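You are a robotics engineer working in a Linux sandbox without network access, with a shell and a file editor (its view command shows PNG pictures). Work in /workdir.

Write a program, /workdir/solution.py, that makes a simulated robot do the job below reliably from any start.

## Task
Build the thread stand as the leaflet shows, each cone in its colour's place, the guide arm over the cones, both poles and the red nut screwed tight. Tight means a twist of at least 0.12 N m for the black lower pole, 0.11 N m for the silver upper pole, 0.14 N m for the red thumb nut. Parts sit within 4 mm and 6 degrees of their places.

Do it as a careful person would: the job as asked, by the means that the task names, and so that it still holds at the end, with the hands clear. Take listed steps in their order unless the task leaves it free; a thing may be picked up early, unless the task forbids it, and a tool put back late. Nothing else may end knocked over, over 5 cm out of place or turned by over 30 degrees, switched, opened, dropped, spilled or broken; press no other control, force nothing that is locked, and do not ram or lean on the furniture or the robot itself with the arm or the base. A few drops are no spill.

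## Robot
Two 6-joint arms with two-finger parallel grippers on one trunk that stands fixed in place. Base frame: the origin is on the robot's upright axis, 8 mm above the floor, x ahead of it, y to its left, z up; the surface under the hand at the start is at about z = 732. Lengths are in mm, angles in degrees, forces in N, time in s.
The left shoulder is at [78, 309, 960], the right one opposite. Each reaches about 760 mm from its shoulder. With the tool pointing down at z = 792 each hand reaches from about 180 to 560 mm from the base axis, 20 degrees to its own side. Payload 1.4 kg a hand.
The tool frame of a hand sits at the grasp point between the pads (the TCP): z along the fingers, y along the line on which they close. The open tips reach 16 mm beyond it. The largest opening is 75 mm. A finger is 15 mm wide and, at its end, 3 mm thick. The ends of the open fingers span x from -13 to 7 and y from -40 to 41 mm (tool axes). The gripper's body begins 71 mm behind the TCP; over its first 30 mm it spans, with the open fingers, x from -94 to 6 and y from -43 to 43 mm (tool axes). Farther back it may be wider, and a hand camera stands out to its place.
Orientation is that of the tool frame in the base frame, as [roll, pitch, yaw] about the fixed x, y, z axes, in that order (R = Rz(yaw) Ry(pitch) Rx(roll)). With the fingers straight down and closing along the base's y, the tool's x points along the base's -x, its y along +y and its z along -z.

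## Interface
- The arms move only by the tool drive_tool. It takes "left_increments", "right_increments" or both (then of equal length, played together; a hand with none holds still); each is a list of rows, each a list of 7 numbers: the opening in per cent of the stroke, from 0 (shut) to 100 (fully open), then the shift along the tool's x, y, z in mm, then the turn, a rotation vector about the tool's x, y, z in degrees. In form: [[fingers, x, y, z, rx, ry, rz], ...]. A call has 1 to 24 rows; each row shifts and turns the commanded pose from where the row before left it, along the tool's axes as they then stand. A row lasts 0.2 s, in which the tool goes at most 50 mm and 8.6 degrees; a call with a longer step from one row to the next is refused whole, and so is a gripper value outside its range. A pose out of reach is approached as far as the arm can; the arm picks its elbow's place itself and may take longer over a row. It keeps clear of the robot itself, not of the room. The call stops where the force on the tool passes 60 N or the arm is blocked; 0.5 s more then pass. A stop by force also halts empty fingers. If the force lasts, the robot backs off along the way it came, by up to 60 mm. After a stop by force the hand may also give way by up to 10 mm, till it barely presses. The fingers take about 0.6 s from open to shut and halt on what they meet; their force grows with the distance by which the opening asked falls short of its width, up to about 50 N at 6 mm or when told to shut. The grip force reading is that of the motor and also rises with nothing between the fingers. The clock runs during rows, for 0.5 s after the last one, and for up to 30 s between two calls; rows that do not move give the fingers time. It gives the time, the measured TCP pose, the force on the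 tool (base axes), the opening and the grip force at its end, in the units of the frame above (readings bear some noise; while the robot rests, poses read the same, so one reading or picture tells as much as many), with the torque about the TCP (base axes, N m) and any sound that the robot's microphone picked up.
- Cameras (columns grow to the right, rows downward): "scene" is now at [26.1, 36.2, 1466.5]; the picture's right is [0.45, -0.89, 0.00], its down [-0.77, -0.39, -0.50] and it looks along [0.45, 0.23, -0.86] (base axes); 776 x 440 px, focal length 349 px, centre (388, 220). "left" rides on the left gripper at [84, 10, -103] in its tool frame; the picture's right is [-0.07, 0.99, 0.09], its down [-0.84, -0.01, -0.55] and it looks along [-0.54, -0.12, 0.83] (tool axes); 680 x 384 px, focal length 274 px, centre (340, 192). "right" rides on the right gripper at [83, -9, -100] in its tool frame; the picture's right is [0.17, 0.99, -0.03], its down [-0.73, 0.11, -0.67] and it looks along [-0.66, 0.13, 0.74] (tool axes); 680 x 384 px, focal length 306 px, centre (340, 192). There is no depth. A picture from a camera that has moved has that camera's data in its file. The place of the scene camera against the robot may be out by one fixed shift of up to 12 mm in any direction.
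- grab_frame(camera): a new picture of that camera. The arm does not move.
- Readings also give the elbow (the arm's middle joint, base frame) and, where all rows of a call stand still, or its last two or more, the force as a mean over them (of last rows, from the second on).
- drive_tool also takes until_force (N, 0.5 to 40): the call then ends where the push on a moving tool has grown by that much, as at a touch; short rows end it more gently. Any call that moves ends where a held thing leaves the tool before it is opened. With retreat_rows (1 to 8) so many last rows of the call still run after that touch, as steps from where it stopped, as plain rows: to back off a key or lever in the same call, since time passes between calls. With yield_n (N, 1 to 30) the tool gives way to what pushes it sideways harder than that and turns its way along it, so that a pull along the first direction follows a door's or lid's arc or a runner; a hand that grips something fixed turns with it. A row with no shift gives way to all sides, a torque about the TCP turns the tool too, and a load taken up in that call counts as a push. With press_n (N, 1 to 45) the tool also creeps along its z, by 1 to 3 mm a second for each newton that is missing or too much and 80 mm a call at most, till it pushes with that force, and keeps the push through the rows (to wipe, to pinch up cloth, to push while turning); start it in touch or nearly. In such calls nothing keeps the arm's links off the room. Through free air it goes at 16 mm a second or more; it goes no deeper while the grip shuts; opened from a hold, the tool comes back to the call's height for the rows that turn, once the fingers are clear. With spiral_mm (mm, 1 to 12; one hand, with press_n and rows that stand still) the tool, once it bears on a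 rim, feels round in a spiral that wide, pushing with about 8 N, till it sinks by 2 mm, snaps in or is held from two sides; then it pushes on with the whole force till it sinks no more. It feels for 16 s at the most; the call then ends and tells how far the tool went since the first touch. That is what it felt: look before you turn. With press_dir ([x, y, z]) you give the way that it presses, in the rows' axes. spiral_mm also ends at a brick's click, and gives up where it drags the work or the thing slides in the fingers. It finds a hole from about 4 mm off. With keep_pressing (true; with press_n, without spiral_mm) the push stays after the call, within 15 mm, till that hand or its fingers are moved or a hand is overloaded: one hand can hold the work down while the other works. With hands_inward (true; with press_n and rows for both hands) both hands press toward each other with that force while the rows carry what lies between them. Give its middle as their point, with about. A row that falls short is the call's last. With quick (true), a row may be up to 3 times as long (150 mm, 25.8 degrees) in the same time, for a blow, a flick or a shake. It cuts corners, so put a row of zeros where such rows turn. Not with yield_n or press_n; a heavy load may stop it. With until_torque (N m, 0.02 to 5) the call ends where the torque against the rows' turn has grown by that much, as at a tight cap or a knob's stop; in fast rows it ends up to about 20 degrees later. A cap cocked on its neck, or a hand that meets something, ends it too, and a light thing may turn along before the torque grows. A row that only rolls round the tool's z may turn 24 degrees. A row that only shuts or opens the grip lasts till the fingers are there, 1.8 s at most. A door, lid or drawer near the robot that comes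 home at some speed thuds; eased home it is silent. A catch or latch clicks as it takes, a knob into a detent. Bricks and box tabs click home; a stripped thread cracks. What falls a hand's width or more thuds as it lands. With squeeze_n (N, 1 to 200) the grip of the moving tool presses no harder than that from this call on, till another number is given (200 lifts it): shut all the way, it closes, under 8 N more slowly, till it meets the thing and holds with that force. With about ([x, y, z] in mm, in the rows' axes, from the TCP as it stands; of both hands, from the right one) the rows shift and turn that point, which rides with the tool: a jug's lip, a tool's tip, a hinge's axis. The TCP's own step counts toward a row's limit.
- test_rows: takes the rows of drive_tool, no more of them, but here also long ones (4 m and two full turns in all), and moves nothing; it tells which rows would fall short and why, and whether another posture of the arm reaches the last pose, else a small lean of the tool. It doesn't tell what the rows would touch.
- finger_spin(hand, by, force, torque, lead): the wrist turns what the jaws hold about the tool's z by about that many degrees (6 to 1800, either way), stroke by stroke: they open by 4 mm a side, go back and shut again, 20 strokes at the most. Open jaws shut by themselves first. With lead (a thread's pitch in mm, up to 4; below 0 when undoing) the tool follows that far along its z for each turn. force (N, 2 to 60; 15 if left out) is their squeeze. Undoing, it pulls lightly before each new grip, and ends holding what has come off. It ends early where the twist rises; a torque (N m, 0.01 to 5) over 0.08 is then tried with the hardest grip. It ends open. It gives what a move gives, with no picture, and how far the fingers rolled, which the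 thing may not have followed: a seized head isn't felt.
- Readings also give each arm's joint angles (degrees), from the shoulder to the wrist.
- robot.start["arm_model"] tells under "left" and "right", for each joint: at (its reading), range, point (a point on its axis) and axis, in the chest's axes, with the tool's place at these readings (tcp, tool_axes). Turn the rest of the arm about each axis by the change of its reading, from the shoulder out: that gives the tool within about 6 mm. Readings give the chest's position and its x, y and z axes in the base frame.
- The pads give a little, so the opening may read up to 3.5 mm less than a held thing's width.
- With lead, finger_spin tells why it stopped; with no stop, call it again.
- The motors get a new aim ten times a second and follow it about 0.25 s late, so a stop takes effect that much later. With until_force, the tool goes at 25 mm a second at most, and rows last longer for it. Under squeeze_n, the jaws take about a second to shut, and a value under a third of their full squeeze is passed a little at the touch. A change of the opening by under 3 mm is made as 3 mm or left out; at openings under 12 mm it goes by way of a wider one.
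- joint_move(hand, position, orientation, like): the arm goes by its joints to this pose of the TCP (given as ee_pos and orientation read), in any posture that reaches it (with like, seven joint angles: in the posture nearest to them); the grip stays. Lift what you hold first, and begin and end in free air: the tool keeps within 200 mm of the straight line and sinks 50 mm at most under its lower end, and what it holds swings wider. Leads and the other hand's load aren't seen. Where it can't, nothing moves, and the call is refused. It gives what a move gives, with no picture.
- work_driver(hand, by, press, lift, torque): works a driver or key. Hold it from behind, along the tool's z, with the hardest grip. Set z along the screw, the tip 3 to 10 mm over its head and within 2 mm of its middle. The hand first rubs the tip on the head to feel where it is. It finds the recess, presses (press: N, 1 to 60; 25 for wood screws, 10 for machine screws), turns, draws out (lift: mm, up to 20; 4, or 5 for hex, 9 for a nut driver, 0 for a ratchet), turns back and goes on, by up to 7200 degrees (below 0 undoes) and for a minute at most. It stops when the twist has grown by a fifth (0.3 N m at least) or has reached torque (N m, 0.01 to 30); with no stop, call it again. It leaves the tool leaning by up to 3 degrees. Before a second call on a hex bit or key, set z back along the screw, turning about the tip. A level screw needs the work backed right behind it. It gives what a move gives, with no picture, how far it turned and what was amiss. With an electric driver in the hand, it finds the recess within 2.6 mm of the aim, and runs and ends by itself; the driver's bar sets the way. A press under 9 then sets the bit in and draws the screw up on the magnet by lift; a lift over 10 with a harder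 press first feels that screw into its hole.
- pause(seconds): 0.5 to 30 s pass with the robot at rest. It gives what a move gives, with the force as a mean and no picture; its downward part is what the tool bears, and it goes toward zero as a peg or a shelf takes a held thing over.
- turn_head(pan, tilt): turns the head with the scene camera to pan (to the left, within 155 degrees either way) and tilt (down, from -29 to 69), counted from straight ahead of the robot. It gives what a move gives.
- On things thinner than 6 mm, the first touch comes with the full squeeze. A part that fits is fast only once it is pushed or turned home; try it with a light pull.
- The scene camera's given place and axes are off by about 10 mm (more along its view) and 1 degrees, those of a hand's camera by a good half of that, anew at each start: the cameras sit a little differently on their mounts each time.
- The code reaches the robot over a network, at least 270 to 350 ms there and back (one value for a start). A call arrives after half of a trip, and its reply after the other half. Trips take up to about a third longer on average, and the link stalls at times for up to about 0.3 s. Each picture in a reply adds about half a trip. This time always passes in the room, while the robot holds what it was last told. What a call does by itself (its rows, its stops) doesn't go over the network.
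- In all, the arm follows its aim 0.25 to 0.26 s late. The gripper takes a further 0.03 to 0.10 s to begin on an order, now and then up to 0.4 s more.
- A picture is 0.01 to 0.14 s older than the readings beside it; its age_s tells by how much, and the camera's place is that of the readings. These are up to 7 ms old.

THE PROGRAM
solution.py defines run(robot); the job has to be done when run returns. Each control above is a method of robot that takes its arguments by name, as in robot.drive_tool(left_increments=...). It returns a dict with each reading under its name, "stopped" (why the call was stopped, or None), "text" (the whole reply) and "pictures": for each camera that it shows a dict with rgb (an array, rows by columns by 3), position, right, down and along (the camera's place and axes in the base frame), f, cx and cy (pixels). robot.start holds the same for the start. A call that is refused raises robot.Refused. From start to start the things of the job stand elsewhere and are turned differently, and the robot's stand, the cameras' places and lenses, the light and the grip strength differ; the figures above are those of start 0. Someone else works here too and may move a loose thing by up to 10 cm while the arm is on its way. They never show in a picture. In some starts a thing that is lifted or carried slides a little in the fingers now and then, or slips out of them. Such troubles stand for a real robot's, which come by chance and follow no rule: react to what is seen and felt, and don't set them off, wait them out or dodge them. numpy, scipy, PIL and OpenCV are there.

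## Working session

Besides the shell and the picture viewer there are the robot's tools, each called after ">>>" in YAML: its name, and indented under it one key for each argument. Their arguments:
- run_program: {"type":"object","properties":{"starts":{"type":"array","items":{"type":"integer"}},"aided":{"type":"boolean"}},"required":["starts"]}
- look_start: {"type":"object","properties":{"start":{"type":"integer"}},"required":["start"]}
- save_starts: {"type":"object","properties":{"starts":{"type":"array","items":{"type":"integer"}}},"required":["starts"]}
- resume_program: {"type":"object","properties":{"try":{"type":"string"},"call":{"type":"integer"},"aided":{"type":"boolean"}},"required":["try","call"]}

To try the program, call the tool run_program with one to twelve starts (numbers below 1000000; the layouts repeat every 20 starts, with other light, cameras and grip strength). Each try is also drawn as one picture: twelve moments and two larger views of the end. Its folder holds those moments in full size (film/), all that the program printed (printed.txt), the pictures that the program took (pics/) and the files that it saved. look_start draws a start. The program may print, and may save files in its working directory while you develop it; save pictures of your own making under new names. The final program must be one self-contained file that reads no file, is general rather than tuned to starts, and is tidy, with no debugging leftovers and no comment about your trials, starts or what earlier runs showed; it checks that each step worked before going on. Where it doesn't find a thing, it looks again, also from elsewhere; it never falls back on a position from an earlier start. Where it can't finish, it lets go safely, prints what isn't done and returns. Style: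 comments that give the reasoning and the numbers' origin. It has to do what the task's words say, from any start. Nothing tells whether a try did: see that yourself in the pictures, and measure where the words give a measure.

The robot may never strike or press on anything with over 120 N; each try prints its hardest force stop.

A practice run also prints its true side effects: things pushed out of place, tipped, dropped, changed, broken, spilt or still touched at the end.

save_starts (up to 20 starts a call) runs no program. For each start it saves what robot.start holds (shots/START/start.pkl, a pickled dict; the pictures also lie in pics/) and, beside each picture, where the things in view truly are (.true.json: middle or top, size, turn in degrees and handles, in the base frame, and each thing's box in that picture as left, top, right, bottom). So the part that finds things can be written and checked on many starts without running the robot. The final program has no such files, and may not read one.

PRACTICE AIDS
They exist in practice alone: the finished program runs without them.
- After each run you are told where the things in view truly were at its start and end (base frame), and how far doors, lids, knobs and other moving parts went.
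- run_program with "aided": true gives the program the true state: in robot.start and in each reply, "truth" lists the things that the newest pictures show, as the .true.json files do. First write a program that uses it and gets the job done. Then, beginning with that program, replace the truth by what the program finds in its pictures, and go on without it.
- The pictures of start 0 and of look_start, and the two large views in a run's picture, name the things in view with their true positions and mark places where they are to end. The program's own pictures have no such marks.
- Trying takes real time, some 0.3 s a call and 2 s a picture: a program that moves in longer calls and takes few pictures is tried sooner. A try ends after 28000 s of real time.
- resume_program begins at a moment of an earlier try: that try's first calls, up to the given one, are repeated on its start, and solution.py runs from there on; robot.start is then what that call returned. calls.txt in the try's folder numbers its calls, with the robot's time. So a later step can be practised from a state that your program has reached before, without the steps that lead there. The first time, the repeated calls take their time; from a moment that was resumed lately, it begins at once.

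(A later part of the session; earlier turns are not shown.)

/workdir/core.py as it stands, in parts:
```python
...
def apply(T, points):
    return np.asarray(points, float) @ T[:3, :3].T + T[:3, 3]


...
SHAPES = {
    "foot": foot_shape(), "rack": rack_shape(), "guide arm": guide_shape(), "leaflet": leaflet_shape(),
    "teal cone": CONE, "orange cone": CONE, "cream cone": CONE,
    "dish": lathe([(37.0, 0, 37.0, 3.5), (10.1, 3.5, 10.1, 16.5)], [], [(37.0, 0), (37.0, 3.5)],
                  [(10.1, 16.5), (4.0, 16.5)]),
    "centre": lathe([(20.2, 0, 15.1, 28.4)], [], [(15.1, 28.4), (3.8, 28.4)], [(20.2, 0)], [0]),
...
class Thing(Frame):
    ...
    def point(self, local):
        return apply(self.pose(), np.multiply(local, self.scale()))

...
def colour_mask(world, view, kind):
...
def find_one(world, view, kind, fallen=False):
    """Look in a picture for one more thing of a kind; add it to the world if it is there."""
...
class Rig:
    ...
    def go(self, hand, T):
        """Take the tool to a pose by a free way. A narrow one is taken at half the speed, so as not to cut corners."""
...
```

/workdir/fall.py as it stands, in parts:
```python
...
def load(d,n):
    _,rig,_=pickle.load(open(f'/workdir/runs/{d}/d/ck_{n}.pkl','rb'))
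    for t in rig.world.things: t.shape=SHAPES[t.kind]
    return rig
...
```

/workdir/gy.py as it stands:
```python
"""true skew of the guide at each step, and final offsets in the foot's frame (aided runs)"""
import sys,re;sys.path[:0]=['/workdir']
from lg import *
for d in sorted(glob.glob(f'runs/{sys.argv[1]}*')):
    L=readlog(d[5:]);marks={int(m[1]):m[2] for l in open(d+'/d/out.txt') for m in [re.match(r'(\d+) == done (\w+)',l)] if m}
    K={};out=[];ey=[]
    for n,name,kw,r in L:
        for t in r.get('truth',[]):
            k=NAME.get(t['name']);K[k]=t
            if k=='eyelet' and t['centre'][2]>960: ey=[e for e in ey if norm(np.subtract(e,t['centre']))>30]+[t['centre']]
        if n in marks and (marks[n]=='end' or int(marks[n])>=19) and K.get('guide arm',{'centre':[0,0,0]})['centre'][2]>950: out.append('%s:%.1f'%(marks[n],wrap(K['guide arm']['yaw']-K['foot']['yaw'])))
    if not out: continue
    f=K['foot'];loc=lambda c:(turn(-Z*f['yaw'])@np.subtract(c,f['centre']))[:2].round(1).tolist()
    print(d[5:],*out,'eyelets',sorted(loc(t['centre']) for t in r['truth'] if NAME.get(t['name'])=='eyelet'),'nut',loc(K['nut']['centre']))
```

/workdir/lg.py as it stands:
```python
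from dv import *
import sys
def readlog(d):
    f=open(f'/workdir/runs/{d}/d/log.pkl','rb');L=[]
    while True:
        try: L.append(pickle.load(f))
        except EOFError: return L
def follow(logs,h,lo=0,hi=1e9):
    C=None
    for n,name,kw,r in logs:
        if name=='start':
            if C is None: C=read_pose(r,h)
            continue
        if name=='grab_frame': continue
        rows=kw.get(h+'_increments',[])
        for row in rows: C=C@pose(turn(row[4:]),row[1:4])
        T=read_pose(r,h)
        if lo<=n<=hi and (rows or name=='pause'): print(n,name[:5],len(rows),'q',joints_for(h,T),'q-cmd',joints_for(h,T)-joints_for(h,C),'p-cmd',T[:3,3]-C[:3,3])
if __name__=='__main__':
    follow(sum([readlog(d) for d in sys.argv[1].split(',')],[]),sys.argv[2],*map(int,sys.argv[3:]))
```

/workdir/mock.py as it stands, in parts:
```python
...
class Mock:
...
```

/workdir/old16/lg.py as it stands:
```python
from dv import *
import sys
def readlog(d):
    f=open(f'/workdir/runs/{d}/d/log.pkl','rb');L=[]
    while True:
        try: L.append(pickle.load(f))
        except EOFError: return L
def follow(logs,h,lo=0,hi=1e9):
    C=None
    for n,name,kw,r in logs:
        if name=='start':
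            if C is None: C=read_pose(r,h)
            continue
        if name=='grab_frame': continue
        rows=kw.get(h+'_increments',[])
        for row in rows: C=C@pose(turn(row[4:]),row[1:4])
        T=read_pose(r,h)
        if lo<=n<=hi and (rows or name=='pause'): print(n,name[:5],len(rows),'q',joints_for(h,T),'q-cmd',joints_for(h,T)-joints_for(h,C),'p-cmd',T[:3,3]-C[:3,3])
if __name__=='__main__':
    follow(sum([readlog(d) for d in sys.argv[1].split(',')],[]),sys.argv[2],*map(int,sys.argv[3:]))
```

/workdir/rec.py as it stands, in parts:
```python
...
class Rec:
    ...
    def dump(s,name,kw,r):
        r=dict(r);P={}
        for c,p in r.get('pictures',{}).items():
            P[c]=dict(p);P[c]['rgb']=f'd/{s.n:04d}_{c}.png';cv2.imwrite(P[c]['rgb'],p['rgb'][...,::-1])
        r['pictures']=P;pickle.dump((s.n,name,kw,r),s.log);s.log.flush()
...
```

>>> run_program:
  starts: [409,413,414,415,416,419,420,407]
  aided: true

```text
start 409: the program ran to its end; ended at 2434 s after 1342 calls; force stops 0; side effects: none; picture: runs/030_start409/film.png
truly, at the start (base frame, mm): steel spindle middle [402.0, -232.0, 792.0], turned 156.0 degrees; black cone dish middle [482.0, 333.0, 741.0], turned -6.0 degrees; white cone centre middle [389.0, 195.0, 747.0], turned -46.0 degrees; teal thread cone middle [399.0, 285.0, 784.0], turned 149.0 degrees; steel spindle middle [428.0, -271.0, 792.0], turned 55.0 degrees; black cone dish middle [499.0, 459.0, 741.0], turned -153.0 degrees; white cone centre middle [450.0, 171.0, 747.0], turned -21.0 degrees; cream thread cone middle [611.0, 352.0, 784.0], turned -34.0 degrees; steel spindle middle [455.0, -310.0, 792.0], turned -60.0 degrees; black cone dish middle [698.0, 483.0, 741.0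], turned 43.0 degrees; white cone centre middle [338.0, 372.0, 747.0], turned -76.0 degrees; orange thread cone middle [641.0, 248.0, 784.0], turned -106.0 degrees; green guide arm middle [329.0, 43.0, 742.0], turned -94.0 degrees; pink thread eyelet middle [448.0, 50.0, 739.0], turned -179.0 degrees; pink thread eyelet middle [306.0, -66.0, 739.0], turned -136.0 degrees; pink thread eyelet middle [627.0, -187.0, 739.0], turned -50.0 degrees
truly, at the end (base frame, mm): black cone dish middle [520.0, -90.0, 760.0], turned 18.0 degrees; teal thread cone middle [503.0, 71.0, 807.0], turned 123.0 degrees; black cone dish middle [511.0, -9.0, 760.0], turned -179.0 degrees; cream thread cone middle [513.0, -9.0, 807.0], turned -70.0 degrees; black cone dish middle [503.0, 73.0, 760.0], turned 7.0 degrees; orange thread cone middle [521.0, -90.0, 807.0], turned -152.0 degrees; green guide arm middle [547.0, -6.0, 987.0], turned -83.0 degrees; pink thread eyelet middle [521.0, -92.0, 985.0], turned -175.0 degrees; pink thread eyelet middle [512.0, -11.0, 985.0], turned -111.0 degrees; pink thread eyelet middle [500.0, 72.0, 985.0], turned -17.0 degrees; black lower pole middle [583.0, -1.0, 825.0], turned -2.0 degrees; silver upper pole middle [583.0, -1.0, 943.0], turned -112.0 degrees; red thumb nut middle [583.0, -1.0, 1005.0], turned 167.0 degrees; red ankle cap middle [494.0, 724.0, 742.0], turned -131.0 degrees
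built

start 413: the program ran to its end; ended at 2326 s after 1346 calls; force stops 0; side effects: none; picture: runs/030_start413/film.png
truly, at the start (base frame, mm): steel spindle middle [470.0, -41.0, 803.0], turned -175.0 degrees; black cone dish middle [328.0, 587.0, 751.0], turned 171.0 degrees; white cone centre middle [433.0, 673.0, 756.0], turned 167.0 degrees; teal thread cone middle [709.0, 256.0, 796.0], turned -74.0 degrees; steel spindle middle [473.0, -90.0, 803.0], turned -115.0 degrees; black cone dish middle [469.0, 501.0, 751.0], turned 163.0 degrees; white cone centre middle [488.0, 368.0, 756.0], turned -90.0 degrees; cream thread cone middle [387.0, 477.0, 796.0], turned 12.0 degrees; steel spindle middle [476.0, -139.0, 803.0], turned 179.0 degrees; black cone dish middle [598.0, 608.0, 751.0], turned -153.0 degrees; white cone centre middle [594.0, 405.0, 756.0], turned 87.0 degrees; orange thread cone middle [325.0, 406.0, 796.0], turned 49.0 degrees; green guide arm middle [396.0, 144.0, 752.0], turned -79.0 degrees; pink thread eyelet middle [678.0, 5.0, 749.0], turned 152.0 degrees; pink thread eyelet middle [343.0, 55.0, 749.0], turned -133.0 degrees; black lower pole middle [553.0, -52.0, 830.0], turned 121.0 degrees
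truly, at the end (base frame, mm): black cone dish middle [582.0, 260.0, 770.0], turned 122.0 degrees; teal thread cone middle [584.0, 260.0, 819.0], turned -54.0 degrees; black cone dish middle [542.0, 185.0, 770.0], turned -165.0 degrees; cream thread cone middle [542.0, 186.0, 819.0], turned -38.0 degrees; black cone dish middle [500.0, 108.0, 770.0], turned 149.0 degrees; orange thread cone middle [500.0, 108.0, 819.0], turned -31.0 degrees; green guide arm middle [574.0, 166.0, 1007.0], turned -117.0 degrees; pink thread eyelet middle [540.0, 183.0, 1004.0], turned 49.0 degrees; pink thread eyelet middle [501.0, 106.0, 1004.0], turned 160.0 degrees; pink thread eyelet middle [580.0, 260.0, 1004.0], turned -101.0 degrees; black lower pole middle [607.0, 149.0, 839.0], turned 59.0 degrees; silver upper pole middle [607.0, 149.0, 960.0], turned 40.0 degrees; red thumb nut middle [607.0, 149.0, 1025.0], turned -152.0 degrees; brass rivet cap middle [355.0, 808.0, 751.0], turned -131.0 degrees; brass rivet cap middle [322.0, 837.0, 751.0], turned -131.0 degrees; red ankle cap middle [415.0, 810.0, 751.0], turned -131.0 degrees
built

start 414: the program ran to its end; ended at 2285 s after 1349 calls; force stops 0; side effects: none; picture: runs/030_start414/film.png
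truly, at the start (base frame, mm): steel spindle middle [463.0, -120.0, 802.0], turned 57.0 degrees; black cone dish middle [400.0, 579.0, 749.0], turned -41.0 degrees; white cone centre middle [359.0, 279.0, 755.0], turned -6.0 degrees; teal thread cone middle [523.0, 342.0, 794.0], turned 151.0 degrees; steel spindle middle [462.0, -169.0, 802.0], turned -26.0 degrees; black cone dish middle [543.0, 527.0, 749.0], turned -122.0 degrees; white cone centre middle [419.0, 303.0, 755.0], turned 40.0 degrees; cream thread cone middle [655.0, 365.0, 794.0], turned -108.0 degrees; steel spindle middle [460.0, -218.0, 802.0], turned 67.0 degrees; black cone dish middle [644.0, 472.0, 749.0], turned 171.0 degrees; white cone centre middle [667.0, 655.0, 755.0], turned 145.0 degrees; orange thread cone middle [371.0, 421.0, 794.0], turned -132.0 degrees; green guide arm middle [387.0, 95.0, 750.0], turned -78.0 degrees; pink thread eyelet middle [388.0, -48.0, 747.0], turned 61.0 degrees; pink thread eyelet middle [584.0, -29.0, 747.0], turned -73.0 degrees; black lower pole middle [535.0, -213.0, 829.0], turned -165.0 degrees
truly, at the end (base frame, mm): black cone dish middle [658.0, 69.0, 769.0], turned -74.0 degrees; teal thread cone middle [535.0, 186.0, 818.0], turned 125.0 degrees; black cone dish middle [595.0, 129.0, 769.0], turned -117.0 degrees; cream thread cone middle [596.0, 130.0, 818.0], turned -107.0 degrees; black cone dish middle [533.0, 188.0, 769.0], turned 137.0 degrees; orange thread cone middle [659.0, 69.0, 818.0], turned 154.0 degrees; green guide arm middle [621.0, 155.0, 1005.0], turned -44.0 degrees; pink thread eyelet middle [596.0, 128.0, 1002.0], turned 98.0 degrees; pink thread eyelet middle [658.0, 68.0, 1002.0], turned -57.0 degrees;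 pink thread eyelet middle [532.0, 188.0, 1002.0], turned 67.0 degrees; black lower pole middle [647.0, 183.0, 837.0], turned -141.0 degrees; silver upper pole middle [647.0, 183.0, 959.0], turned -105.0 degrees; red thumb nut middle [647.0, 182.0, 1023.0], turned -113.0 degrees
built

start 415: the program ran to its end; ended at 2175 s after 1263 calls; force stops 0; side effects: none; picture: runs/030_start415/film.png
truly, at the start (base frame, mm): steel spindle middle [500.0, -165.0, 810.0], turned -109.0 degrees; black cone dish middle [540.0, 399.0, 757.0], turned -123.0 degrees; white cone centre middle [415.0, 352.0, 763.0], turned 101.0 degrees; teal thread cone middle [401.0, 579.0, 802.0], turned 87.0 degrees; steel spindle middle [478.0, -209.0, 810.0], turned -40.0 degrees; black cone dish middle [504.0, 548.0, 757.0], turned -85.0 degrees; white cone centre middle [639.0, 342.0, 763.0], turned -108.0 degrees; orange thread cone middle [627.0, 649.0, 802.0], turned -81.0 degrees; steel spindle middle [456.0, -252.0, 810.0], turned -169.0 degrees; black cone dish middle [623.0, 522.0, 757.0], turned -100.0 degrees; white cone centre middle [675.0, -25.0, 763.0], turned -13.0 degrees; cream thread cone middle [395.0, 449.0, 802.0], turned 155.0 degrees; green guide arm middle [387.0, 153.0, 758.0], turned -95.0 degrees; pink thread eyelet middle [383.0, -31.0, 755.0], turned 106.0 degrees; pink thread eyelet middle [666.0, -161.0, 755.0], turned 121.0 degrees; pink thread eyelet middle [538.0, -133.0, 755.0], turned 84.0 degrees
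truly, at the end (base frame, mm): black cone dish middle [591.0, 197.0, 777.0], turned 173.0 degrees; teal thread cone middle [593.0, 197.0, 826.0], turned 32.0 degrees; black cone dish middle [557.0, 119.0, 777.0], turned 170.0 degrees; orange thread cone middle [559.0, 118.0, 826.0], turned -135.0 degrees; black cone dish middle [523.0, 40.0, 777.0], turned -164.0 degrees; cream thread cone middle [525.0, 40.0, 826.0], turned 111.0 degrees; green guide arm middle [591.0, 103.0, 1013.0], turned -113.0 degrees; pink thread eyelet middle [556.0, 119.0, 1010.0], turned 142.0 degrees; pink thread eyelet middle [523.0, 39.0, 1010.0], turned -152.0 degrees; pink thread eyelet middle [591.0, 197.0, 1010.0], turned 85.0 degrees; black lower pole middle [626.0, 89.0, 845.0], turned -20.0 degrees; silver upper pole middle [626.0, 89.0, 966.0], turned 101.0 degrees; red thumb nut middle [626.0, 89.0, 1031.0], turned 32.0 degrees
built

start 416: the program ran to its end; ended at 740 s after 400 calls; force stops 0; side effects: none; picture: runs/030_start416/film.png
truly, at the start (base frame, mm): steel spindle middle [406.0, -237.0, 796.0], turned 84.0 degrees; black cone dish middle [458.0, 491.0, 746.0], turned 2.0 degrees; white cone centre middle [321.0, 210.0, 751.0], turned 70.0 degrees; teal thread cone middle [474.0, 324.0, 789.0], turned -180.0 degrees; steel spindle middle [401.0, -284.0, 796.0], turned 19.0 degrees; black cone dish middle [555.0, 508.0, 746.0], turned -103.0 degrees; white cone centre middle [498.0, 259.0, 751.0], turned -35.0 degrees; cream thread cone middle [593.0, 172.0, 789.0], turned -53.0 degrees; steel spindle middle [396.0, -331.0, 796.0], turned -53.0 degrees; black cone dish middle [565.0, 389.0, 746.0], turned -118.0 degrees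; white cone centre middle [571.0, 278.0, 751.0], turned -170.0 degrees; orange thread cone middle [349.0, 359.0, 789.0], turned -83.0 degrees; green guide arm middle [308.0, 3.0, 747.0], turned -95.0 degrees; pink thread eyelet middle [301.0, 1.0, 749.0], turned 31.0 degrees; pink thread eyelet middle [352.0, -146.0, 744.0], turned 129.0 degrees; black lower pole middle [471.0, -340.0, 822.0], turned -29.0 degrees
truly, at the end (base frame, mm): steel spindle middle [502.0, -53.0, 793.0], turned 109.0 degrees; black cone dish middle [458.0, 491.0, 746.0], turned 2.0 degrees; white cone centre middle [321.0, 210.0, 751.0], turned 70.0 degrees; teal thread cone middle [474.0, 324.0, 789.0], turned -180.0 degrees; steel spindle middle [496.0, 30.0, 793.0], turned 59.0 degrees; black cone dish middle [555.0, 508.0, 746.0], turned -103.0 degrees; white cone centre middle [498.0, 259.0, 751.0], turned -35.0 degrees; cream thread cone middle [593.0, 172.0, 789.0], turned -53.0 degrees; steel spindle middle [330.0, 103.0, 741.0], turned 58.0 degrees; black cone dish middle [565.0, 389.0, 746.0], turned -118.0 degrees; white cone centre middle [571.0, 278.0, 751.0], turned -170.0 degrees; orange thread cone middle [349.0, 359.0, 789.0], turned -83.0 degrees; green guide arm middle [308.0, 3.0, 747.0], turned -95.0 degrees; pink thread eyelet middle [301.0, 1.0, 749.0], turned 31.0 degrees; pink thread eyelet middle [431.0, -440.0, 744.0], turned 84.0 degrees; pink thread eyelet middle [352.0, -146.0, 744.0], turned 129.0 degrees
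failed 9 Trouble('no hand can bring a spindle to its seat')

start 419: the program ran to its end; ended at 2261 s after 1270 calls; force stops 0; side effects: none; picture: runs/030_start419/film.png
truly, at the start (base frame, mm): steel spindle middle [519.0, -103.0, 802.0], turned -3.0 degrees; black cone dish middle [361.0, 664.0, 750.0], turned -102.0 degrees; white cone centre middle [393.0, 487.0, 756.0], turned 83.0 degrees; teal thread cone middle [584.0, 381.0, 795.0], turned -135.0 degrees; steel spindle middle [492.0, -143.0, 802.0], turned 81.0 degrees; black cone dish middle [508.0, 627.0, 750.0], turned 48.0 degrees; white cone centre middle [332.0, 412.0, 756.0], turned 69.0 degrees; cream thread cone middle [483.0, 488.0, 795.0], turned -46.0 degrees; steel spindle middle [465.0, -183.0, 802.0], turned -13.0 degrees; black cone dish middle [627.0, 657.0, 750.0], turned 119.0 degrees; white cone centre middle [421.0, 408.0, 756.0], turned -96.0 degrees; orange thread cone middle [580.0, 475.0, 795.0], turned -75.0 degrees; green guide arm middle [339.0, 258.0, 751.0], turned -95.0 degrees; pink thread eyelet middle [557.0, -52.0, 748.0], turned -53.0 degrees; pink thread eyelet middle [355.0, 55.0, 748.0], turned -7.0 degrees; pink thread eyelet middle [300.0, -26.0, 748.0], turned -60.0 degrees
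truly, at the end (base frame, mm): black cone dish middle [582.0, 81.0, 769.0], turned -139.0 degrees; teal thread cone middle [466.0, 205.0, 818.0], turned -160.0 degrees; black cone dish middle [523.0, 144.0, 769.0], turned 40.0 degrees; cream thread cone middle [526.0, 144.0, 818.0], turned -85.0 degrees; black cone dish middle [466.0, 205.0, 769.0], turned 73.0 degrees; orange thread cone middle [582.0, 81.0, 818.0], turned -124.0 degrees; green guide arm middle [550.0, 168.0, 1003.0], turned -47.0 degrees; pink thread eyelet middle [465.0, 206.0, 1000.0], turned -66.0 degrees; pink thread eyelet middle [582.0, 81.0, 1000.0], turned -6.0 degrees; pink thread eyelet middle [523.0, 143.0, 1000.0], turned -18.0 degrees; black lower pole middle [578.0, 194.0, 837.0], turned -35.0 degrees; silver upper pole middle [577.0, 194.0, 957.0], turned 140.0 degrees; red thumb nut middle [577.0, 194.0, 1021.0], turned 115.0 degrees
built

start 420: the program ran to its end; ended at 2313 s after 1227 calls; force stops 0; side effects: none; picture: runs/030_start420/film.png
truly, at the start (base frame, mm): steel spindle middle [493.0, -98.0, 792.0], turned -142.0 degrees; black cone dish middle [275.0, 515.0, 740.0], turned 13.0 degrees; white cone centre middle [302.0, 310.0, 746.0], turned 131.0 degrees; teal thread cone middle [412.0, 394.0, 784.0], turned -138.0 degrees; steel spindle middle [491.0, -145.0, 792.0], turned 8.0 degrees; black cone dish middle [434.0, 552.0, 740.0], turned -176.0 degrees; white cone centre middle [626.0, 305.0, 746.0], turned 83.0 degrees; orange thread cone middle [499.0, 386.0, 784.0], turned 168.0 degrees; steel spindle middle [489.0, -193.0, 792.0], turned -153.0 degrees; black cone dish middle [568.0, 515.0, 740.0], turned 115.0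 degrees; cream thread cone middle [337.0, 412.0, 784.0], turned -96.0 degrees; green guide arm middle [390.0, 30.0, 741.0], turned -104.0 degrees; pink thread eyelet middle [638.0, -120.0, 739.0], turned 45.0 degrees; pink thread eyelet middle [440.0, -313.0, 739.0], turned -61.0 degrees; pink thread eyelet middle [288.0, -6.0, 739.0], turned 115.0 degrees; black lower pole middle [552.0, -115.0, 818.0], turned 167.0 degrees
truly, at the end (base frame, mm): black cone dish middle [547.0, 92.0, 759.0], turned 13.0 degrees; teal thread cone middle [465.0, 237.0, 807.0], turned -168.0 degrees; black cone dish middle [506.0, 165.0, 759.0], turned 154.0 degrees; orange thread cone middle [505.0, 165.0, 807.0], turned 139.0 degrees; black cone dish middle [464.0, 237.0, 759.0], turned 105.0 degrees; cream thread cone middle [548.0, 92.0, 807.0], turned -163.0 degrees; green guide arm middle [538.0, 182.0, 990.0], turned -59.0 degrees; pink thread eyelet middle [506.0, 162.0, 988.0], turned 71.0 degrees; pink thread eyelet middle [463.0, 234.0, 988.0], turned -6.0 degrees; pink thread eyelet middle [550.0, 91.0, 988.0], turned 135.0 degrees; black lower pole middle [569.0, 201.0, 826.0], turned -164.0 degrees; silver upper pole middle [569.0, 201.0, 945.0], turned -57.0 degrees; red thumb nut middle [569.0, 201.0, 1008.0], turned -31.0 degrees; brass rivet cap middle [286.0, 773.0, 741.0], turned -132.0 degrees; brass rivet cap middle [255.0, 801.0, 741.0], turned -132.0 degrees; red ankle cap middle [345.0, 776.0, 741.0], turned -132.0 degrees
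built

start 407: the program ran to its end; ended at 2445 s after 1386 calls; force stops 0; side effects: none; picture: runs/030_start407/film.png
truly, at the start (base frame, mm): steel spindle middle [485.0, -90.0, 792.0], turned 147.0 degrees; black cone dish middle [636.0, 295.0, 739.0], turned 111.0 degrees; white cone centre middle [350.0, 261.0, 745.0], turned -74.0 degrees; teal thread cone middle [551.0, 660.0, 784.0], turned -88.0 degrees; steel spindle middle [489.0, -139.0, 792.0], turned 98.0 degrees; black cone dish middle [489.0, 586.0, 739.0], turned -104.0 degrees; white cone centre middle [570.0, 410.0, 745.0], turned -36.0 degrees; cream thread cone middle [395.0, 503.0, 784.0], turned 148.0 degrees; steel spindle middle [492.0, -187.0, 792.0], turned 179.0 degrees; black cone dish middle [610.0, 497.0, 739.0], turned 148.0 degrees; white cone centre middle [458.0, 328.0, 745.0], turned -137.0 degrees; orange thread cone middle [489.0, 419.0, 784.0], turned -95.0 degrees; green guide arm middle [397.0, 75.0, 740.0], turned -103.0 degrees; pink thread eyelet middle [430.0, 6.0, 737.0], turned -52.0 degrees; pink thread eyelet middle [338.0, -146.0, 737.0], turned 4.0 degrees; pink thread eyelet middle [636.0, -104.0, 737.0], turned 71.0 degrees
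truly, at the end (base frame, mm): black cone dish middle [535.0, 152.0, 759.0], turned 102.0 degrees; teal thread cone middle [480.0, 218.0, 808.0], turned -142.0 degrees; black cone dish middle [479.0, 218.0, 759.0], turned -104.0 degrees; cream thread cone middle [537.0, 153.0, 808.0], turned 113.0 degrees; black cone dish middle [590.0, 86.0, 759.0], turned 87.0 degrees; orange thread cone middle [589.0, 86.0, 808.0], turned -135.0 degrees; green guide arm middle [563.0, 176.0, 995.0], turned -50.0 degrees; pink thread eyelet middle [479.0, 219.0, 992.0], turned -179.0 degrees; pink thread eyelet middle [589.0, 86.0, 992.0], turned 37.0 degrees; pink thread eyelet middle [534.0, 153.0, 992.0], turned 117.0 degrees; black lower pole middle [592.0, 201.0, 827.0], turned 158.0 degrees; silver upper pole middle [592.0, 200.0, 949.0], turned -28.0 degrees; red thumb nut middle [592.0, 200.0, 1013.0], turned 33.0 degrees; brass rivet cap middle [411.0, 829.0, 739.0], turned -124.0 degrees; brass rivet cap middle [449.0, 804.0, 739.0], turned -124.0 degrees
built
```

```bash
cd /workdir; sed -n '/== done 5 /,$p' runs/030_start416/d/out.txt | cut -c1-200 | head -70; python3 gy.py 030 | cut -c1-200; grep -h "stand moved\|!!" runs/030_start4{07,09,13,14,15,19,20}/d/out.txt | cut -c1-150
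```

```text
216 == done 5 screw lower pole t=386 real 329 cpu 41
217 stand moved (np.float64(5.236408643047867), np.float64(7.246566435209117)) 0.62>0.96
217 spindle [ 418.31 -224.04  746.38] 6 Hold(hand='left', height=60, bite=11, pitch=48, side=None) True
240 refit spindle 2.8 mm 2.0 deg 0.52>0.97
248    hover [-1.24  0.02  2.39] m 0.94 F [0.0, 0.0, -0.7] 6.4
249    lower 6 [ 4.76 -0.11  0.45] m 0.94 F [0.6, -0.3, 3.7] 6.4
250    stir 6 [7.07 0.6  0.48] m 0.94 F [0.9, -0.7, 4.1] 6.4
253    rest [10.55  1.44  2.88] m 0.89 F [-3.9, 3.2, -0.7] 6.4
261    hover [-1.33  0.    4.01] m 0.84 F [2.0, -1.6, -1.1] 6.4
262    lower 6 [-1.54 -0.25 -4.3 ] m 0.84 F [-0.7, 0.6, 1.7] 6.4
263    lower 10 [-1.69 -0.53 -8.46] m 0.84 F [-0.7, 0.1, 1.8] 6.4
264    lower 19 [ -1.01  -0.6  -16.15] m 0.84 F [-6.2, 4.5, 6.7] 6.4
267    rest [ -0.02  -0.13 -14.  ] m 0.89 F [-1.4, 1.3, 4.9] 6.4
270    left [  0.01   0.03 -14.86] m 0.99 F [5.3, -3.9, -3.1] 25.5
270 == done 6 fit_part spindle t=470 real 414 cpu 49
271 spindle [ 413.67 -270.88  746.8 ] 6 Hold(hand='right', height=60, bite=11, pitch=36, side=None) True
295    hover [-0.69 -0.62  2.47] m 0.87 F [-5.6, -4.1, -0.1] 6.4
296    lower 6 [ 0.17 -0.64 -4.1 ] m 0.87 F [-0.2, 0.1, 1.5] 6.4
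297    lower 10 [ 0.06 -0.61 -8.19] m 0.87 F [-2.2, -2.0, 0.6] 6.4
298    lower 19 [  0.26   0.17 -15.65] m 0.87 F [-0.7, -1.2, 4.0] 6.4
301    rest [  0.11   0.54 -14.85] m 1.00 F [-4.1, -3.1, -1.8] 6.4
304    left [ -0.02   0.68 -14.53] m 0.97 F [4.0, 3.1, -1.2] 25.5
304 == done 7 fit_part spindle t=528 real 472 cpu 56
305 spindle [ 409.18 -317.84  747.26] 1 Hold(hand='right', height=60, bite=11, pitch=36, side=None) True
319   > heard: thud | stopped in row 13 (right hand): the held thing left the tool; the commanded pose is now the measured one
319 !! Trying again: the right arm was stopped: stopped in row 13 (right hand): the held thing left the tool; the commanded pose is now the measured one
330 examined spindle 0.50 [ 457.81 -189.82  742.76] (array([ 456.7 , -193.93,  742.76]), 90) False
330 spindle [ 456.7  -193.93  742.76] 249 Hold(hand='right', height=85, bite=11, pitch=90, side=None) [[ -0.84   0.54   0.  ]
 [413.28  72.08 743.24]]
360 examined spindle 0.65 [411.68  76.4  743.31] (array([389.13,  93.64, 742.81]), 90) False
360 spindle [389.13  93.64 742.81] 86 Hold(hand='right', height=60, bite=11, pitch=60, side=None) True
367 forgot [('centre', [511.0, 274.0]), ('spindle', [389.0, 94.0])] found 3
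367 !! Trying again: the spindle is no longer where it was
378 examined spindle 0.45 [322.19   2.83 739.68] (array([404.93,  -5.86, 742.84]), 90) False
387 examined spindle 0.67 [478.07  90.22 739.68] (array([567.69,  88.6 , 742.84]), 90) False
387 !! Trying again: no hand can bring a spindle to its seat
391 !! Trying again: no hand can bring a spindle to its seat
393 !! Trying again: no hand can bring a spindle to its seat
395 !! Trying again: no hand can bring a spindle to its seat
397 !! Trying again: no hand can bring a spindle to its seat
399 FAILED Traceback (most recent call last):
  File "/workdir/full.py", line 57, in go
    for _ in build(rig): pass
             ~~~~~^^^^^
  File "/workdir/core.py", line 2688, in build
    spindles = fit_row(rig, [Seat("spindle", foot, (*at, FOOT_TOP), FOOT_TOP - SPINDLE_REST) for at in FOOT_HOLES])
  File "/workdir/core.py", line 2662, in fit_row
    parts = {seat: persist(rig, fit_part, seat) for seat in far}
                   ~~~~~~~^^^^^^^^^^^^^^^^^^^^^
  File "/workdir/full.py", line 43, in g
    r=f(rig,*a,**k);S['res'].append(r)
  File "/workdir/core.py", line 2539, in persist
    return step(rig, *arguments)
  File "/workdir/core.py", line 2644, in fit_part
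    raise Trouble("no hand can bring a %s to its seat" % kind)
core.Trouble: no hand can bring a spindle to its seat

400 == done end t=722 real 659 cpu 108
030_start407 20:1.0 21:1.0 22:0.0 23:1.0 24:0.0 25:0.0 26:0.0 27:0.0 28:0.0 29:0.0 end:0.0 eyelets [[-87.0, -27.5], [-1.1, -27.8], [85.6, -28.7]] nut [0.2, 46.9]
030_start409 20:1.0 21:1.0 22:2.0 23:2.0 24:1.0 25:1.0 26:1.0 27:1.0 28:1.0 29:1.0 end:1.0 eyelets [[-81.5, -29.6], [2.3, -26.4], [83.8, -25.9]] nut [-0.3, 45.3]
030_start413 20:0.0 21:0.0 22:1.0 23:1.0 24:1.0 25:1.0 26:1.0 27:1.0 28:1.0 29:1.0 end:1.0 eyelets [[-85.6, -28.5], [1.1, -27.7], [87.4, -26.0]] nut [-0.3, 47.4]
030_start414 20:1.0 21:1.0 22:1.0 23:1.0 24:0.0 25:1.0 26:1.0 27:1.0 28:0.0 29:0.0 end:0.0 eyelets [[-86.8, -28.2], [0.9, -26.9], [87.2, -27.0]] nut [0.1, 47.4]
030_start415 20:1.0 21:1.0 22:2.0 23:2.0 24:0.0 25:0.0 26:0.0 27:0.0 28:0.0 29:0.0 end:0.0 eyelets [[-85.4, -26.5], [0.0, -28.2], [86.6, -27.3]] nut [0.3, 47.9]
030_start419 20:0.0 21:0.0 22:1.0 23:1.0 24:0.0 25:0.0 26:0.0 27:0.0 28:0.0 29:0.0 end:0.0 eyelets [[-85.4, -27.0], [0.3, -27.6], [85.8, -26.7]] nut [-0.2, 46.7]
030_start420 20:0.0 21:0.0 22:-1.0 23:2.0 24:1.0 25:2.0 26:3.0 27:3.0 28:1.0 29:1.0 end:1.0 eyelets [[-81.5, -29.2], [2.4, -27.9], [85.8, -25.3]] nut [0.1, 46.1]
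423 stand moved (np.float64(2.172037705643438), np.float64(0.300965429303851)) 0.88>0.94
645 !! Trying again: the cream cone is no longer where it was
858 !! Trying again: the left arm was stopped: stopped in row 6 (left hand): the held thing left the tool; the commanded pose is now the measured one
255 stand moved (np.float64(3.6581312004174875), np.float64(0.4471811026017204)) 0.83>1.00
353 stand moved (np.float64(2.6723051665796156), np.float64(0.03908785820217021)) 0.87>1.00
374 !! Trying again: the spindle has turned in the fingers
336 stand moved (np.float64(7.4871064948676995), np.float64(2.4897041469211394)) 0.56>0.98
229 stand moved (np.float64(2.7819881732468077), np.float64(1.104827031150668)) 0.80>1.00
1100 !! Trying again: the eyelet is no longer where it was
```

```bash
cd /workdir && python3 - <<'E'
from lg import *
L=readlog('030_start416');prev=None
for n,name,kw,r in L[305:]:
    t=[x for x in r.get('truth',[]) if 'spindle' in x['name'] and not (x['centre'][2]>785 and abs(x['centre'][0]-500)<8)]
    cur=[(x['centre'],x['yaw']) for x in t]
    if cur and cur!=prev or 'scene' in r['pictures']: print(n,name[:5],list(r['pictures']),r.get('t'),cur,r.get('right_finger_gap'),r.get('right_force'))
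    prev=cur or prev
E
cat mont.py; ls runs/030_start416/d | sed -n '1,400p' | grep "^03[2-9]" | tr '\n' ' '
```

```text
305 grab_ ['scene'] None [([396.0, -331.0, 796.0], -53.0)] None None
315 drive [] 553.6 [([396.0, -331.0, 797.0], -54.0)] 6.4 [-0.1, 0.8, -0.6]
318 drive [] 558.4 [([397.0, -331.0, 849.0], -53.0)] 6.4 [0.7, -0.2, -2.5]
319 drive [] 562.4 [([521.0, -219.0, 741.0], -105.0)] 0.0 [-0.3, -0.3, 1.0]
322 grab_ ['scene'] None [([521.0, -219.0, 741.0], -105.0)] None None
323 grab_ ['scene'] None [([521.0, -219.0, 741.0], -105.0)] None None
324 grab_ ['scene'] None [([521.0, -219.0, 741.0], -105.0)] None None
341 drive [] 603.9 [([521.0, -218.0, 741.0], -98.0)] 6.4 [5.5, 1.5, 0.4]
344 drive [] 608.7 [([519.0, -218.0, 791.0], -97.0)] 6.2 [-0.8, 0.5, -3.0]
345 drive [] 614.3 [([332.0, 103.0, 768.0], 67.0)] 6.2 [0.8, 2.4, 0.7]
346 grab_ ['right'] None [([332.0, 102.0, 768.0], 67.0)] None None
347 drive [] 616.6 [([331.0, 105.0, 747.0], 59.0)] 6.2 [-0.6, 2.0, 0.8]
348 drive [] 618.4 [([330.0, 103.0, 741.0], 58.0)] 6.2 [0.0, 2.5, 4.2]
370 grab_ ['scene'] None [([330.0, 103.0, 741.0], 58.0)] None None
371 grab_ ['scene'] None [([330.0, 103.0, 741.0], 58.0)] None None
372 grab_ ['scene'] None [([330.0, 103.0, 741.0], 58.0)] None None
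381 grab_ ['scene'] None [([330.0, 103.0, 741.0], 58.0)] None None
390 grab_ ['scene'] None [([330.0, 103.0, 741.0], 58.0)] None None
391 grab_ ['scene'] None [([330.0, 103.0, 741.0], 58.0)] None None
392 grab_ ['scene'] None [([330.0, 103.0, 741.0], 58.0)] None None
393 grab_ ['scene'] None [([330.0, 103.0, 741.0], 58.0)] None None
394 grab_ ['scene'] None [([330.0, 103.0, 741.0], 58.0)] None None
395 grab_ ['scene'] None [([330.0, 103.0, 741.0], 58.0)] None None
396 grab_ ['scene'] None [([330.0, 103.0, 741.0], 58.0)] None None
397 grab_ ['scene'] None [([330.0, 103.0, 741.0], 58.0)] None None
398 grab_ ['scene'] None [([330.0, 103.0, 741.0], 58.0)] None None
399 grab_ ['scene'] None [([330.0, 103.0, 741.0], 58.0)] None None
400 grab_ ['scene'] None [([330.0, 103.0, 741.0], 58.0)] None None
import sys,cv2,numpy as np
# mont.py out cols scale files...
out,cols,sc=sys.argv[1],int(sys.argv[2]),float(sys.argv[3]); ims=[]
for f in sys.argv[4:]:
    crop=None
    if '@' in f: f,c=f.split('@'); crop=[int(v) for v in c.split(',')]
    import glob; f=sorted(glob.glob(f))[0]; im=cv2.imread(f)
    if crop: im=im[crop[1]:crop[3],crop[0]:crop[2]]
    im=cv2.resize(im,None,fx=sc,fy=sc,interpolation=cv2.INTER_CUBIC if sc>1 else cv2.INTER_AREA)
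    cv2.putText(im,f.split('/')[-1][:-4],(4,14),0,0.45,(0,255,255),1); ims.append(im)
H=max(i.shape[0] for i in ims);W=max(i.shape[1] for i in ims)
M=np.zeros((H*-(-len(ims)//cols),W*cols,3),np.uint8)
for k,im in enumerate(ims): M[k//cols*H:k//cols*H+im.shape[0],k%cols*W:k%cols*W+im.shape[1]]=im
cv2.imwrite(out,M)
0322_scene.png 0323_scene.png 0324_scene.png 0326_right.png 0328_right.png 0330_right.png 0333_right.png 0335_right.png 0337_right.png 0346_right.png 0352_right.png 0356_left.png 0358_left.png 0360_left.png 0365_right.png 0367_right.png 0370_scene.png 0371_scene.png 0372_scene.png 0374_left.png 0376_left.png 0378_left.png 0381_scene.png 0383_left.png 0385_left.png 0387_left.png 0390_scene.png 0391_scene.png 0392_scene.png 0393_scene.png 0394_scene.png 0395_scene.png 0396_scene.png 0397_scene.png 0398_scene.png 0399_scene.png 
```

```bash
cd /workdir && D=runs/030_start416/d; python3 mont.py m.png 2 0.55 $D/o0335.jpg $D/o0365.jpg $D/o0367.jpg $D/o0392.jpg@100,60,1460,828
```

```text
(no output)
```

View /workdir/m.png

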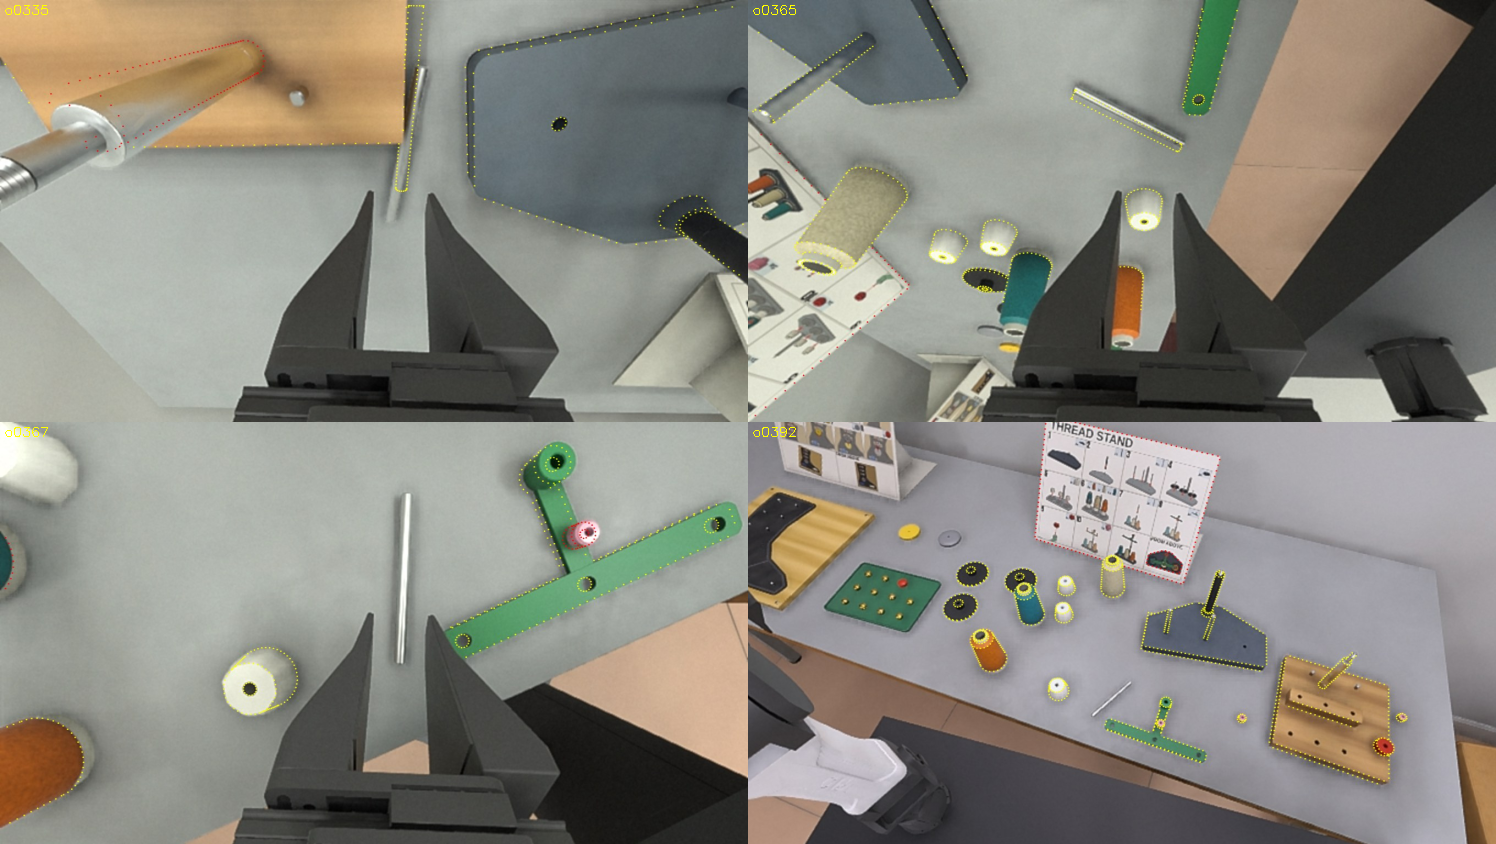

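```bash
cd /workdir && cat rp.py; head -40 mock.py; cat drop.py
```

```text
from lg import *
def replay(rig,d,lo=0,hi=1e9):
    "yields (n,name,kw,reply,view or None) with the arms updated"
    for n,name,kw,r in readlog(d):
        if name=='start' or n<=lo: continue
        if n>hi: return
        v=None
        if name=='grab_frame':
            c=kw['camera'];p=dict(r['pictures'][c]);p['rgb']=cv2.imread(f'/workdir/runs/{d}/'+p['rgb'])[...,::-1];v=rig.world.view(c,p)
        else:
            rig.reply=r
            for h,a in rig.arms.items(): a.moved_to(read_pose(r,h));a.gap=r[h+'_finger_gap']
        yield n,name,kw,r,v
"""re-run the program that made a run on its logged replies (same code => same calls)"""
import pickle,cv2
class Done(BaseException): pass
class Mock:
    class Refused(Exception): pass
    def __init__(s,d):
        s.d=d;f=open(f'/workdir/runs/{d}/d/log.pkl','rb');s.L=[]
        while True:
            try: s.L.append(pickle.load(f))
            except EOFError: break
        s.i=0;s.n=s.L[0][0];s.start=s.load(s.L[0][3])
    def load(s,r):
        r=dict(r);r['pictures']={c:dict(p,rgb=cv2.imread(f'/workdir/runs/{s.d}/'+p['rgb'])[...,::-1]) for c,p in r['pictures'].items()};return r
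    def __getattr__(s,name):
        def f(**kw):
            s.i+=1
            if s.i>=len(s.L): raise Done('end')
            s.n,nm,k,r=s.L[s.i]
            if nm!=name or k.get('camera')!=kw.get('camera'): raise Done(('diverged',s.n,nm,name))
            return s.load(r)
        return f
"""practice: drop parts on purpose, to gather pictures of fallen ones"""
import sys; sys.path.insert(0,'/workdir')
from dv import *
import full,core
from full import debug,ck
def truths(rig,kind):
    r=rig.robot.grab_frame(camera='scene');return [t for t in r.get('truth',[]) if NAME.get(t['name'])==kind]
def closeups(rig,t):
    p=np.array(t['centre']);h=nearest_hand(p);rig.park(OTHER[h]);ck('close %s %s tilt %s yaw %s'%(NAME[t['name']],t['centre'],t['tilt'],t['yaw']))
    for side,pitch in ((35,15),(-35,15),(0,-15)):
        if watch(rig,h,p+Z*15,near(heading(p-ROOTS[h])+side,pitch,210)): rig.picture(h)
def dropit(rig,kind,rnd):
    w=rig.world;things=[t for t in w.all(kind) if tilt_of(t.pose())<5];thing=things[rnd.integers(len(things))]
    src=Stop(w,thing,thing.pose(),GRIPS[kind].lift)
    if not src.ways: return
    hold=min(src.ways,key=src.ways.get);h=hold.hand;a=thing.pose()[:3,3]
    take(rig,thing,Carry(0,hold,src,None))
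    for i in range(5):
        s=rnd.uniform(0.1,0.8);T=shifted(rig.arms[h].pose(),s*level(w.one('foot').pose()[:3,3]-a)+Z*rnd.uniform(20,150)-X*rnd.uniform(0,60))
        try: rig.go(h,T);break
        except NoWay: pass
    debug('DROP',kind,thing.pose()[:3,3]-Z*w.table_z());rig.fingers(h,STROKE)
    thing.put(w.table,pose(p=level(thing.pose()[:3,3])),np.zeros(6));w.miss(thing);clear_hands(rig);return True
def go(robot):
    rig=full.start(robot,None,3);w=rig.world
    try:
        for _ in core.build(rig): pass
    except full.Enough: pass
    except Exception as e: debug('FAILED',full.traceback.format_exc()[-900:]);return
    rnd=np.random.default_rng(int(w.table_z()*1000));clear_hands(rig)
    for t in truths(rig,'eyelet'):
        if t['tilt']>10: closeups(rig,t)
    for kind in ['eyelet','nut','centre','spindle','dish',CONES[rnd.integers(3)],('upper pole','lower pole')[rnd.integers(2)],'guide arm']:
        try:
            clear_hands(rig);old=[t['centre'] for t in truths(rig,kind)];overlook(rig)
            if not dropit(rig,kind,rnd): continue
            before=list(w.things);new=[t for t in truths(rig,kind) if all(norm(np.subtract(t['centre'],o))>4 for o in old)]
            debug('TRUTH',kind,[(t['centre'],t['tilt'],t['yaw']) for t in new])
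            for t in new[:1]:
                if t['centre'][2]>700: closeups(rig,t)
            ok=look_for(rig,kind,KIT[kind])
            debug('FOUND',kind,ok,[(t.point(t.shape.middle).round().tolist(),round(tilt_of(t.pose()))) for t in w.all(kind) if t not in before])
        except Exception as e: debug('FAILED',full.traceback.format_exc()[-400:])
    clear_hands(rig);ck('end')
```

```bash
cd /workdir && cat > rr.py <<'E'
"""replay a logged run from a checkpoint with the present code; hooks may watch"""
import sys;sys.path[:0]=['/workdir']
import os,full,core,mock
from dv import *
def rerun(d,n,stop=1e9):
    os.makedirs('/tmp/rr/d',exist_ok=True);os.chdir('/tmp/rr')
    M=mock.Mock(d);M.i=[i for i,l in enumerate(M.L) if l[0]==n][-1];M.L=[l for l in M.L if l[0]<=stop]
    try: full.go(M,f'/workdir/runs/{d}/d/ck_{n}.pkl')
    except mock.Done as e: print('done',e)
    os.chdir('/workdir');return full.S['rig']
E
cat > p.py <<'E'
from rr import *
_f=core.find_one
def f(w,v,kind,fallen=False):
    n=full.S['rig'].robot.n
    if kind=='spindle':
        r=full.S['rig'];rb=r.robot;r.robot=None;pickle.dump((w,v),open(f'/tmp/find_{n}.pkl','wb'));r.robot=rb
    t=_f(w,v,kind,fallen)
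    if kind=='spindle': print(n,'changed',None if v.changed is None else v.changed.sum(),t and t.point(t.shape.middle))
    return t
core.find_one=f
_l=core.likeliest_pose
def l(w,shots,kind,T):
    pickle.dump((w,shots,kind,T),open(f"/tmp/lp_{full.S['rig'].robot.n}.pkl",'wb'));return _l(w,shots,kind,T)
core.likeliest_pose=l
rerun('030_start416',304,392)
E
python3 p.py; cat > p2.py <<'E'
from dv import *
import core
ims=[]
for n in (323,371):
    w,v=pickle.load(open(f'/tmp/find_{n}.pkl','rb'))
    for t in w.things: t.shape=SHAPES[t.kind]
    _t=core.try_pose
    def tp(w,v,kind,T,s,ignore=None):
        print('  try',apply(T,SHAPES[kind].middle),T[:3,2]);return _t(w,v,kind,T,s,ignore)
    core.try_pose=tp;print(n);find_one(w,v,'spindle',True);core.try_pose=_t
    m=colour_mask(w,v,'spindle');im=v.rgb[...,::-1].astype(np.uint8).copy()
    ims.append(np.hstack([im,np.dstack([m*np.uint8(255),v.changed*np.uint8(255),0*im[...,0]])]))
cv2.imwrite('m.png',np.vstack(ims))
E
python3 p2.py
```

```text
324 changed 74347 [ 501.34 -203.17  742.79]
372 changed 72913 [322.19   2.83 791.16]
381 changed None [471.61  90.36 791.19]
done endTraceback (most recent call last):
  File "/workdir/p2.py", line 5, in <module>
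    w,v=pickle.load(open(f'/tmp/find_{n}.pkl','rb'))
                    ~~~~^^^^^^^^^^^^^^^^^^^^^^^^^^^
FileNotFoundError: [Errno 2] No such file or directory: '/tmp/find_323.pkl'
```

View /workdir/m.png

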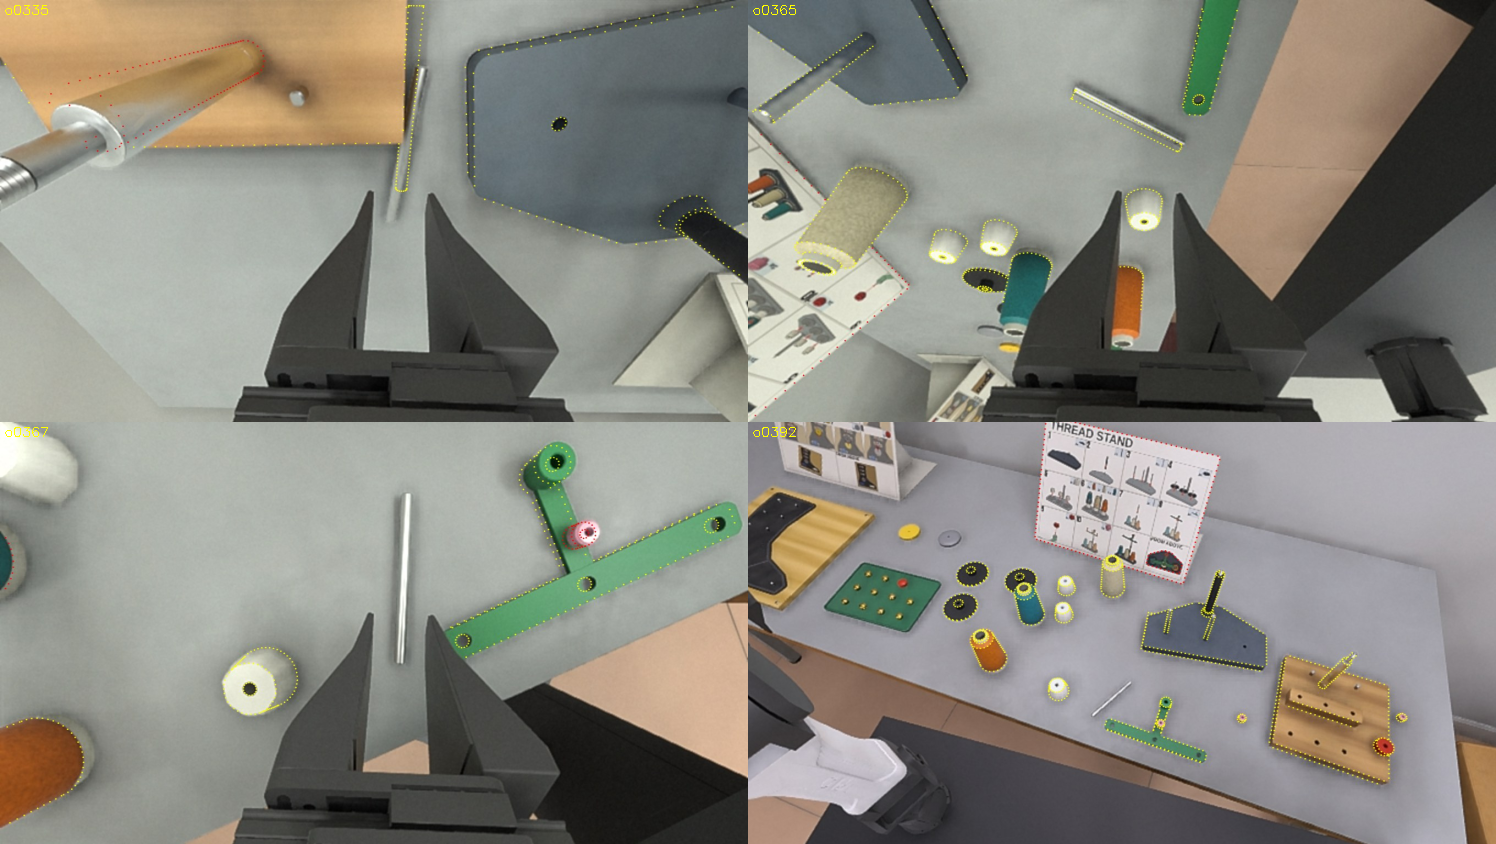

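```bash
cd /workdir && sed -i 's/(323,371)/(324,372)/' p2.py && python3 p2.py
```

```text
324
  try [ 502.09 -203.27  742.79] [ 0.97 -0.26  0.  ]
372
  try [322.77   5.67 791.89] [0. 0. 1.]
```

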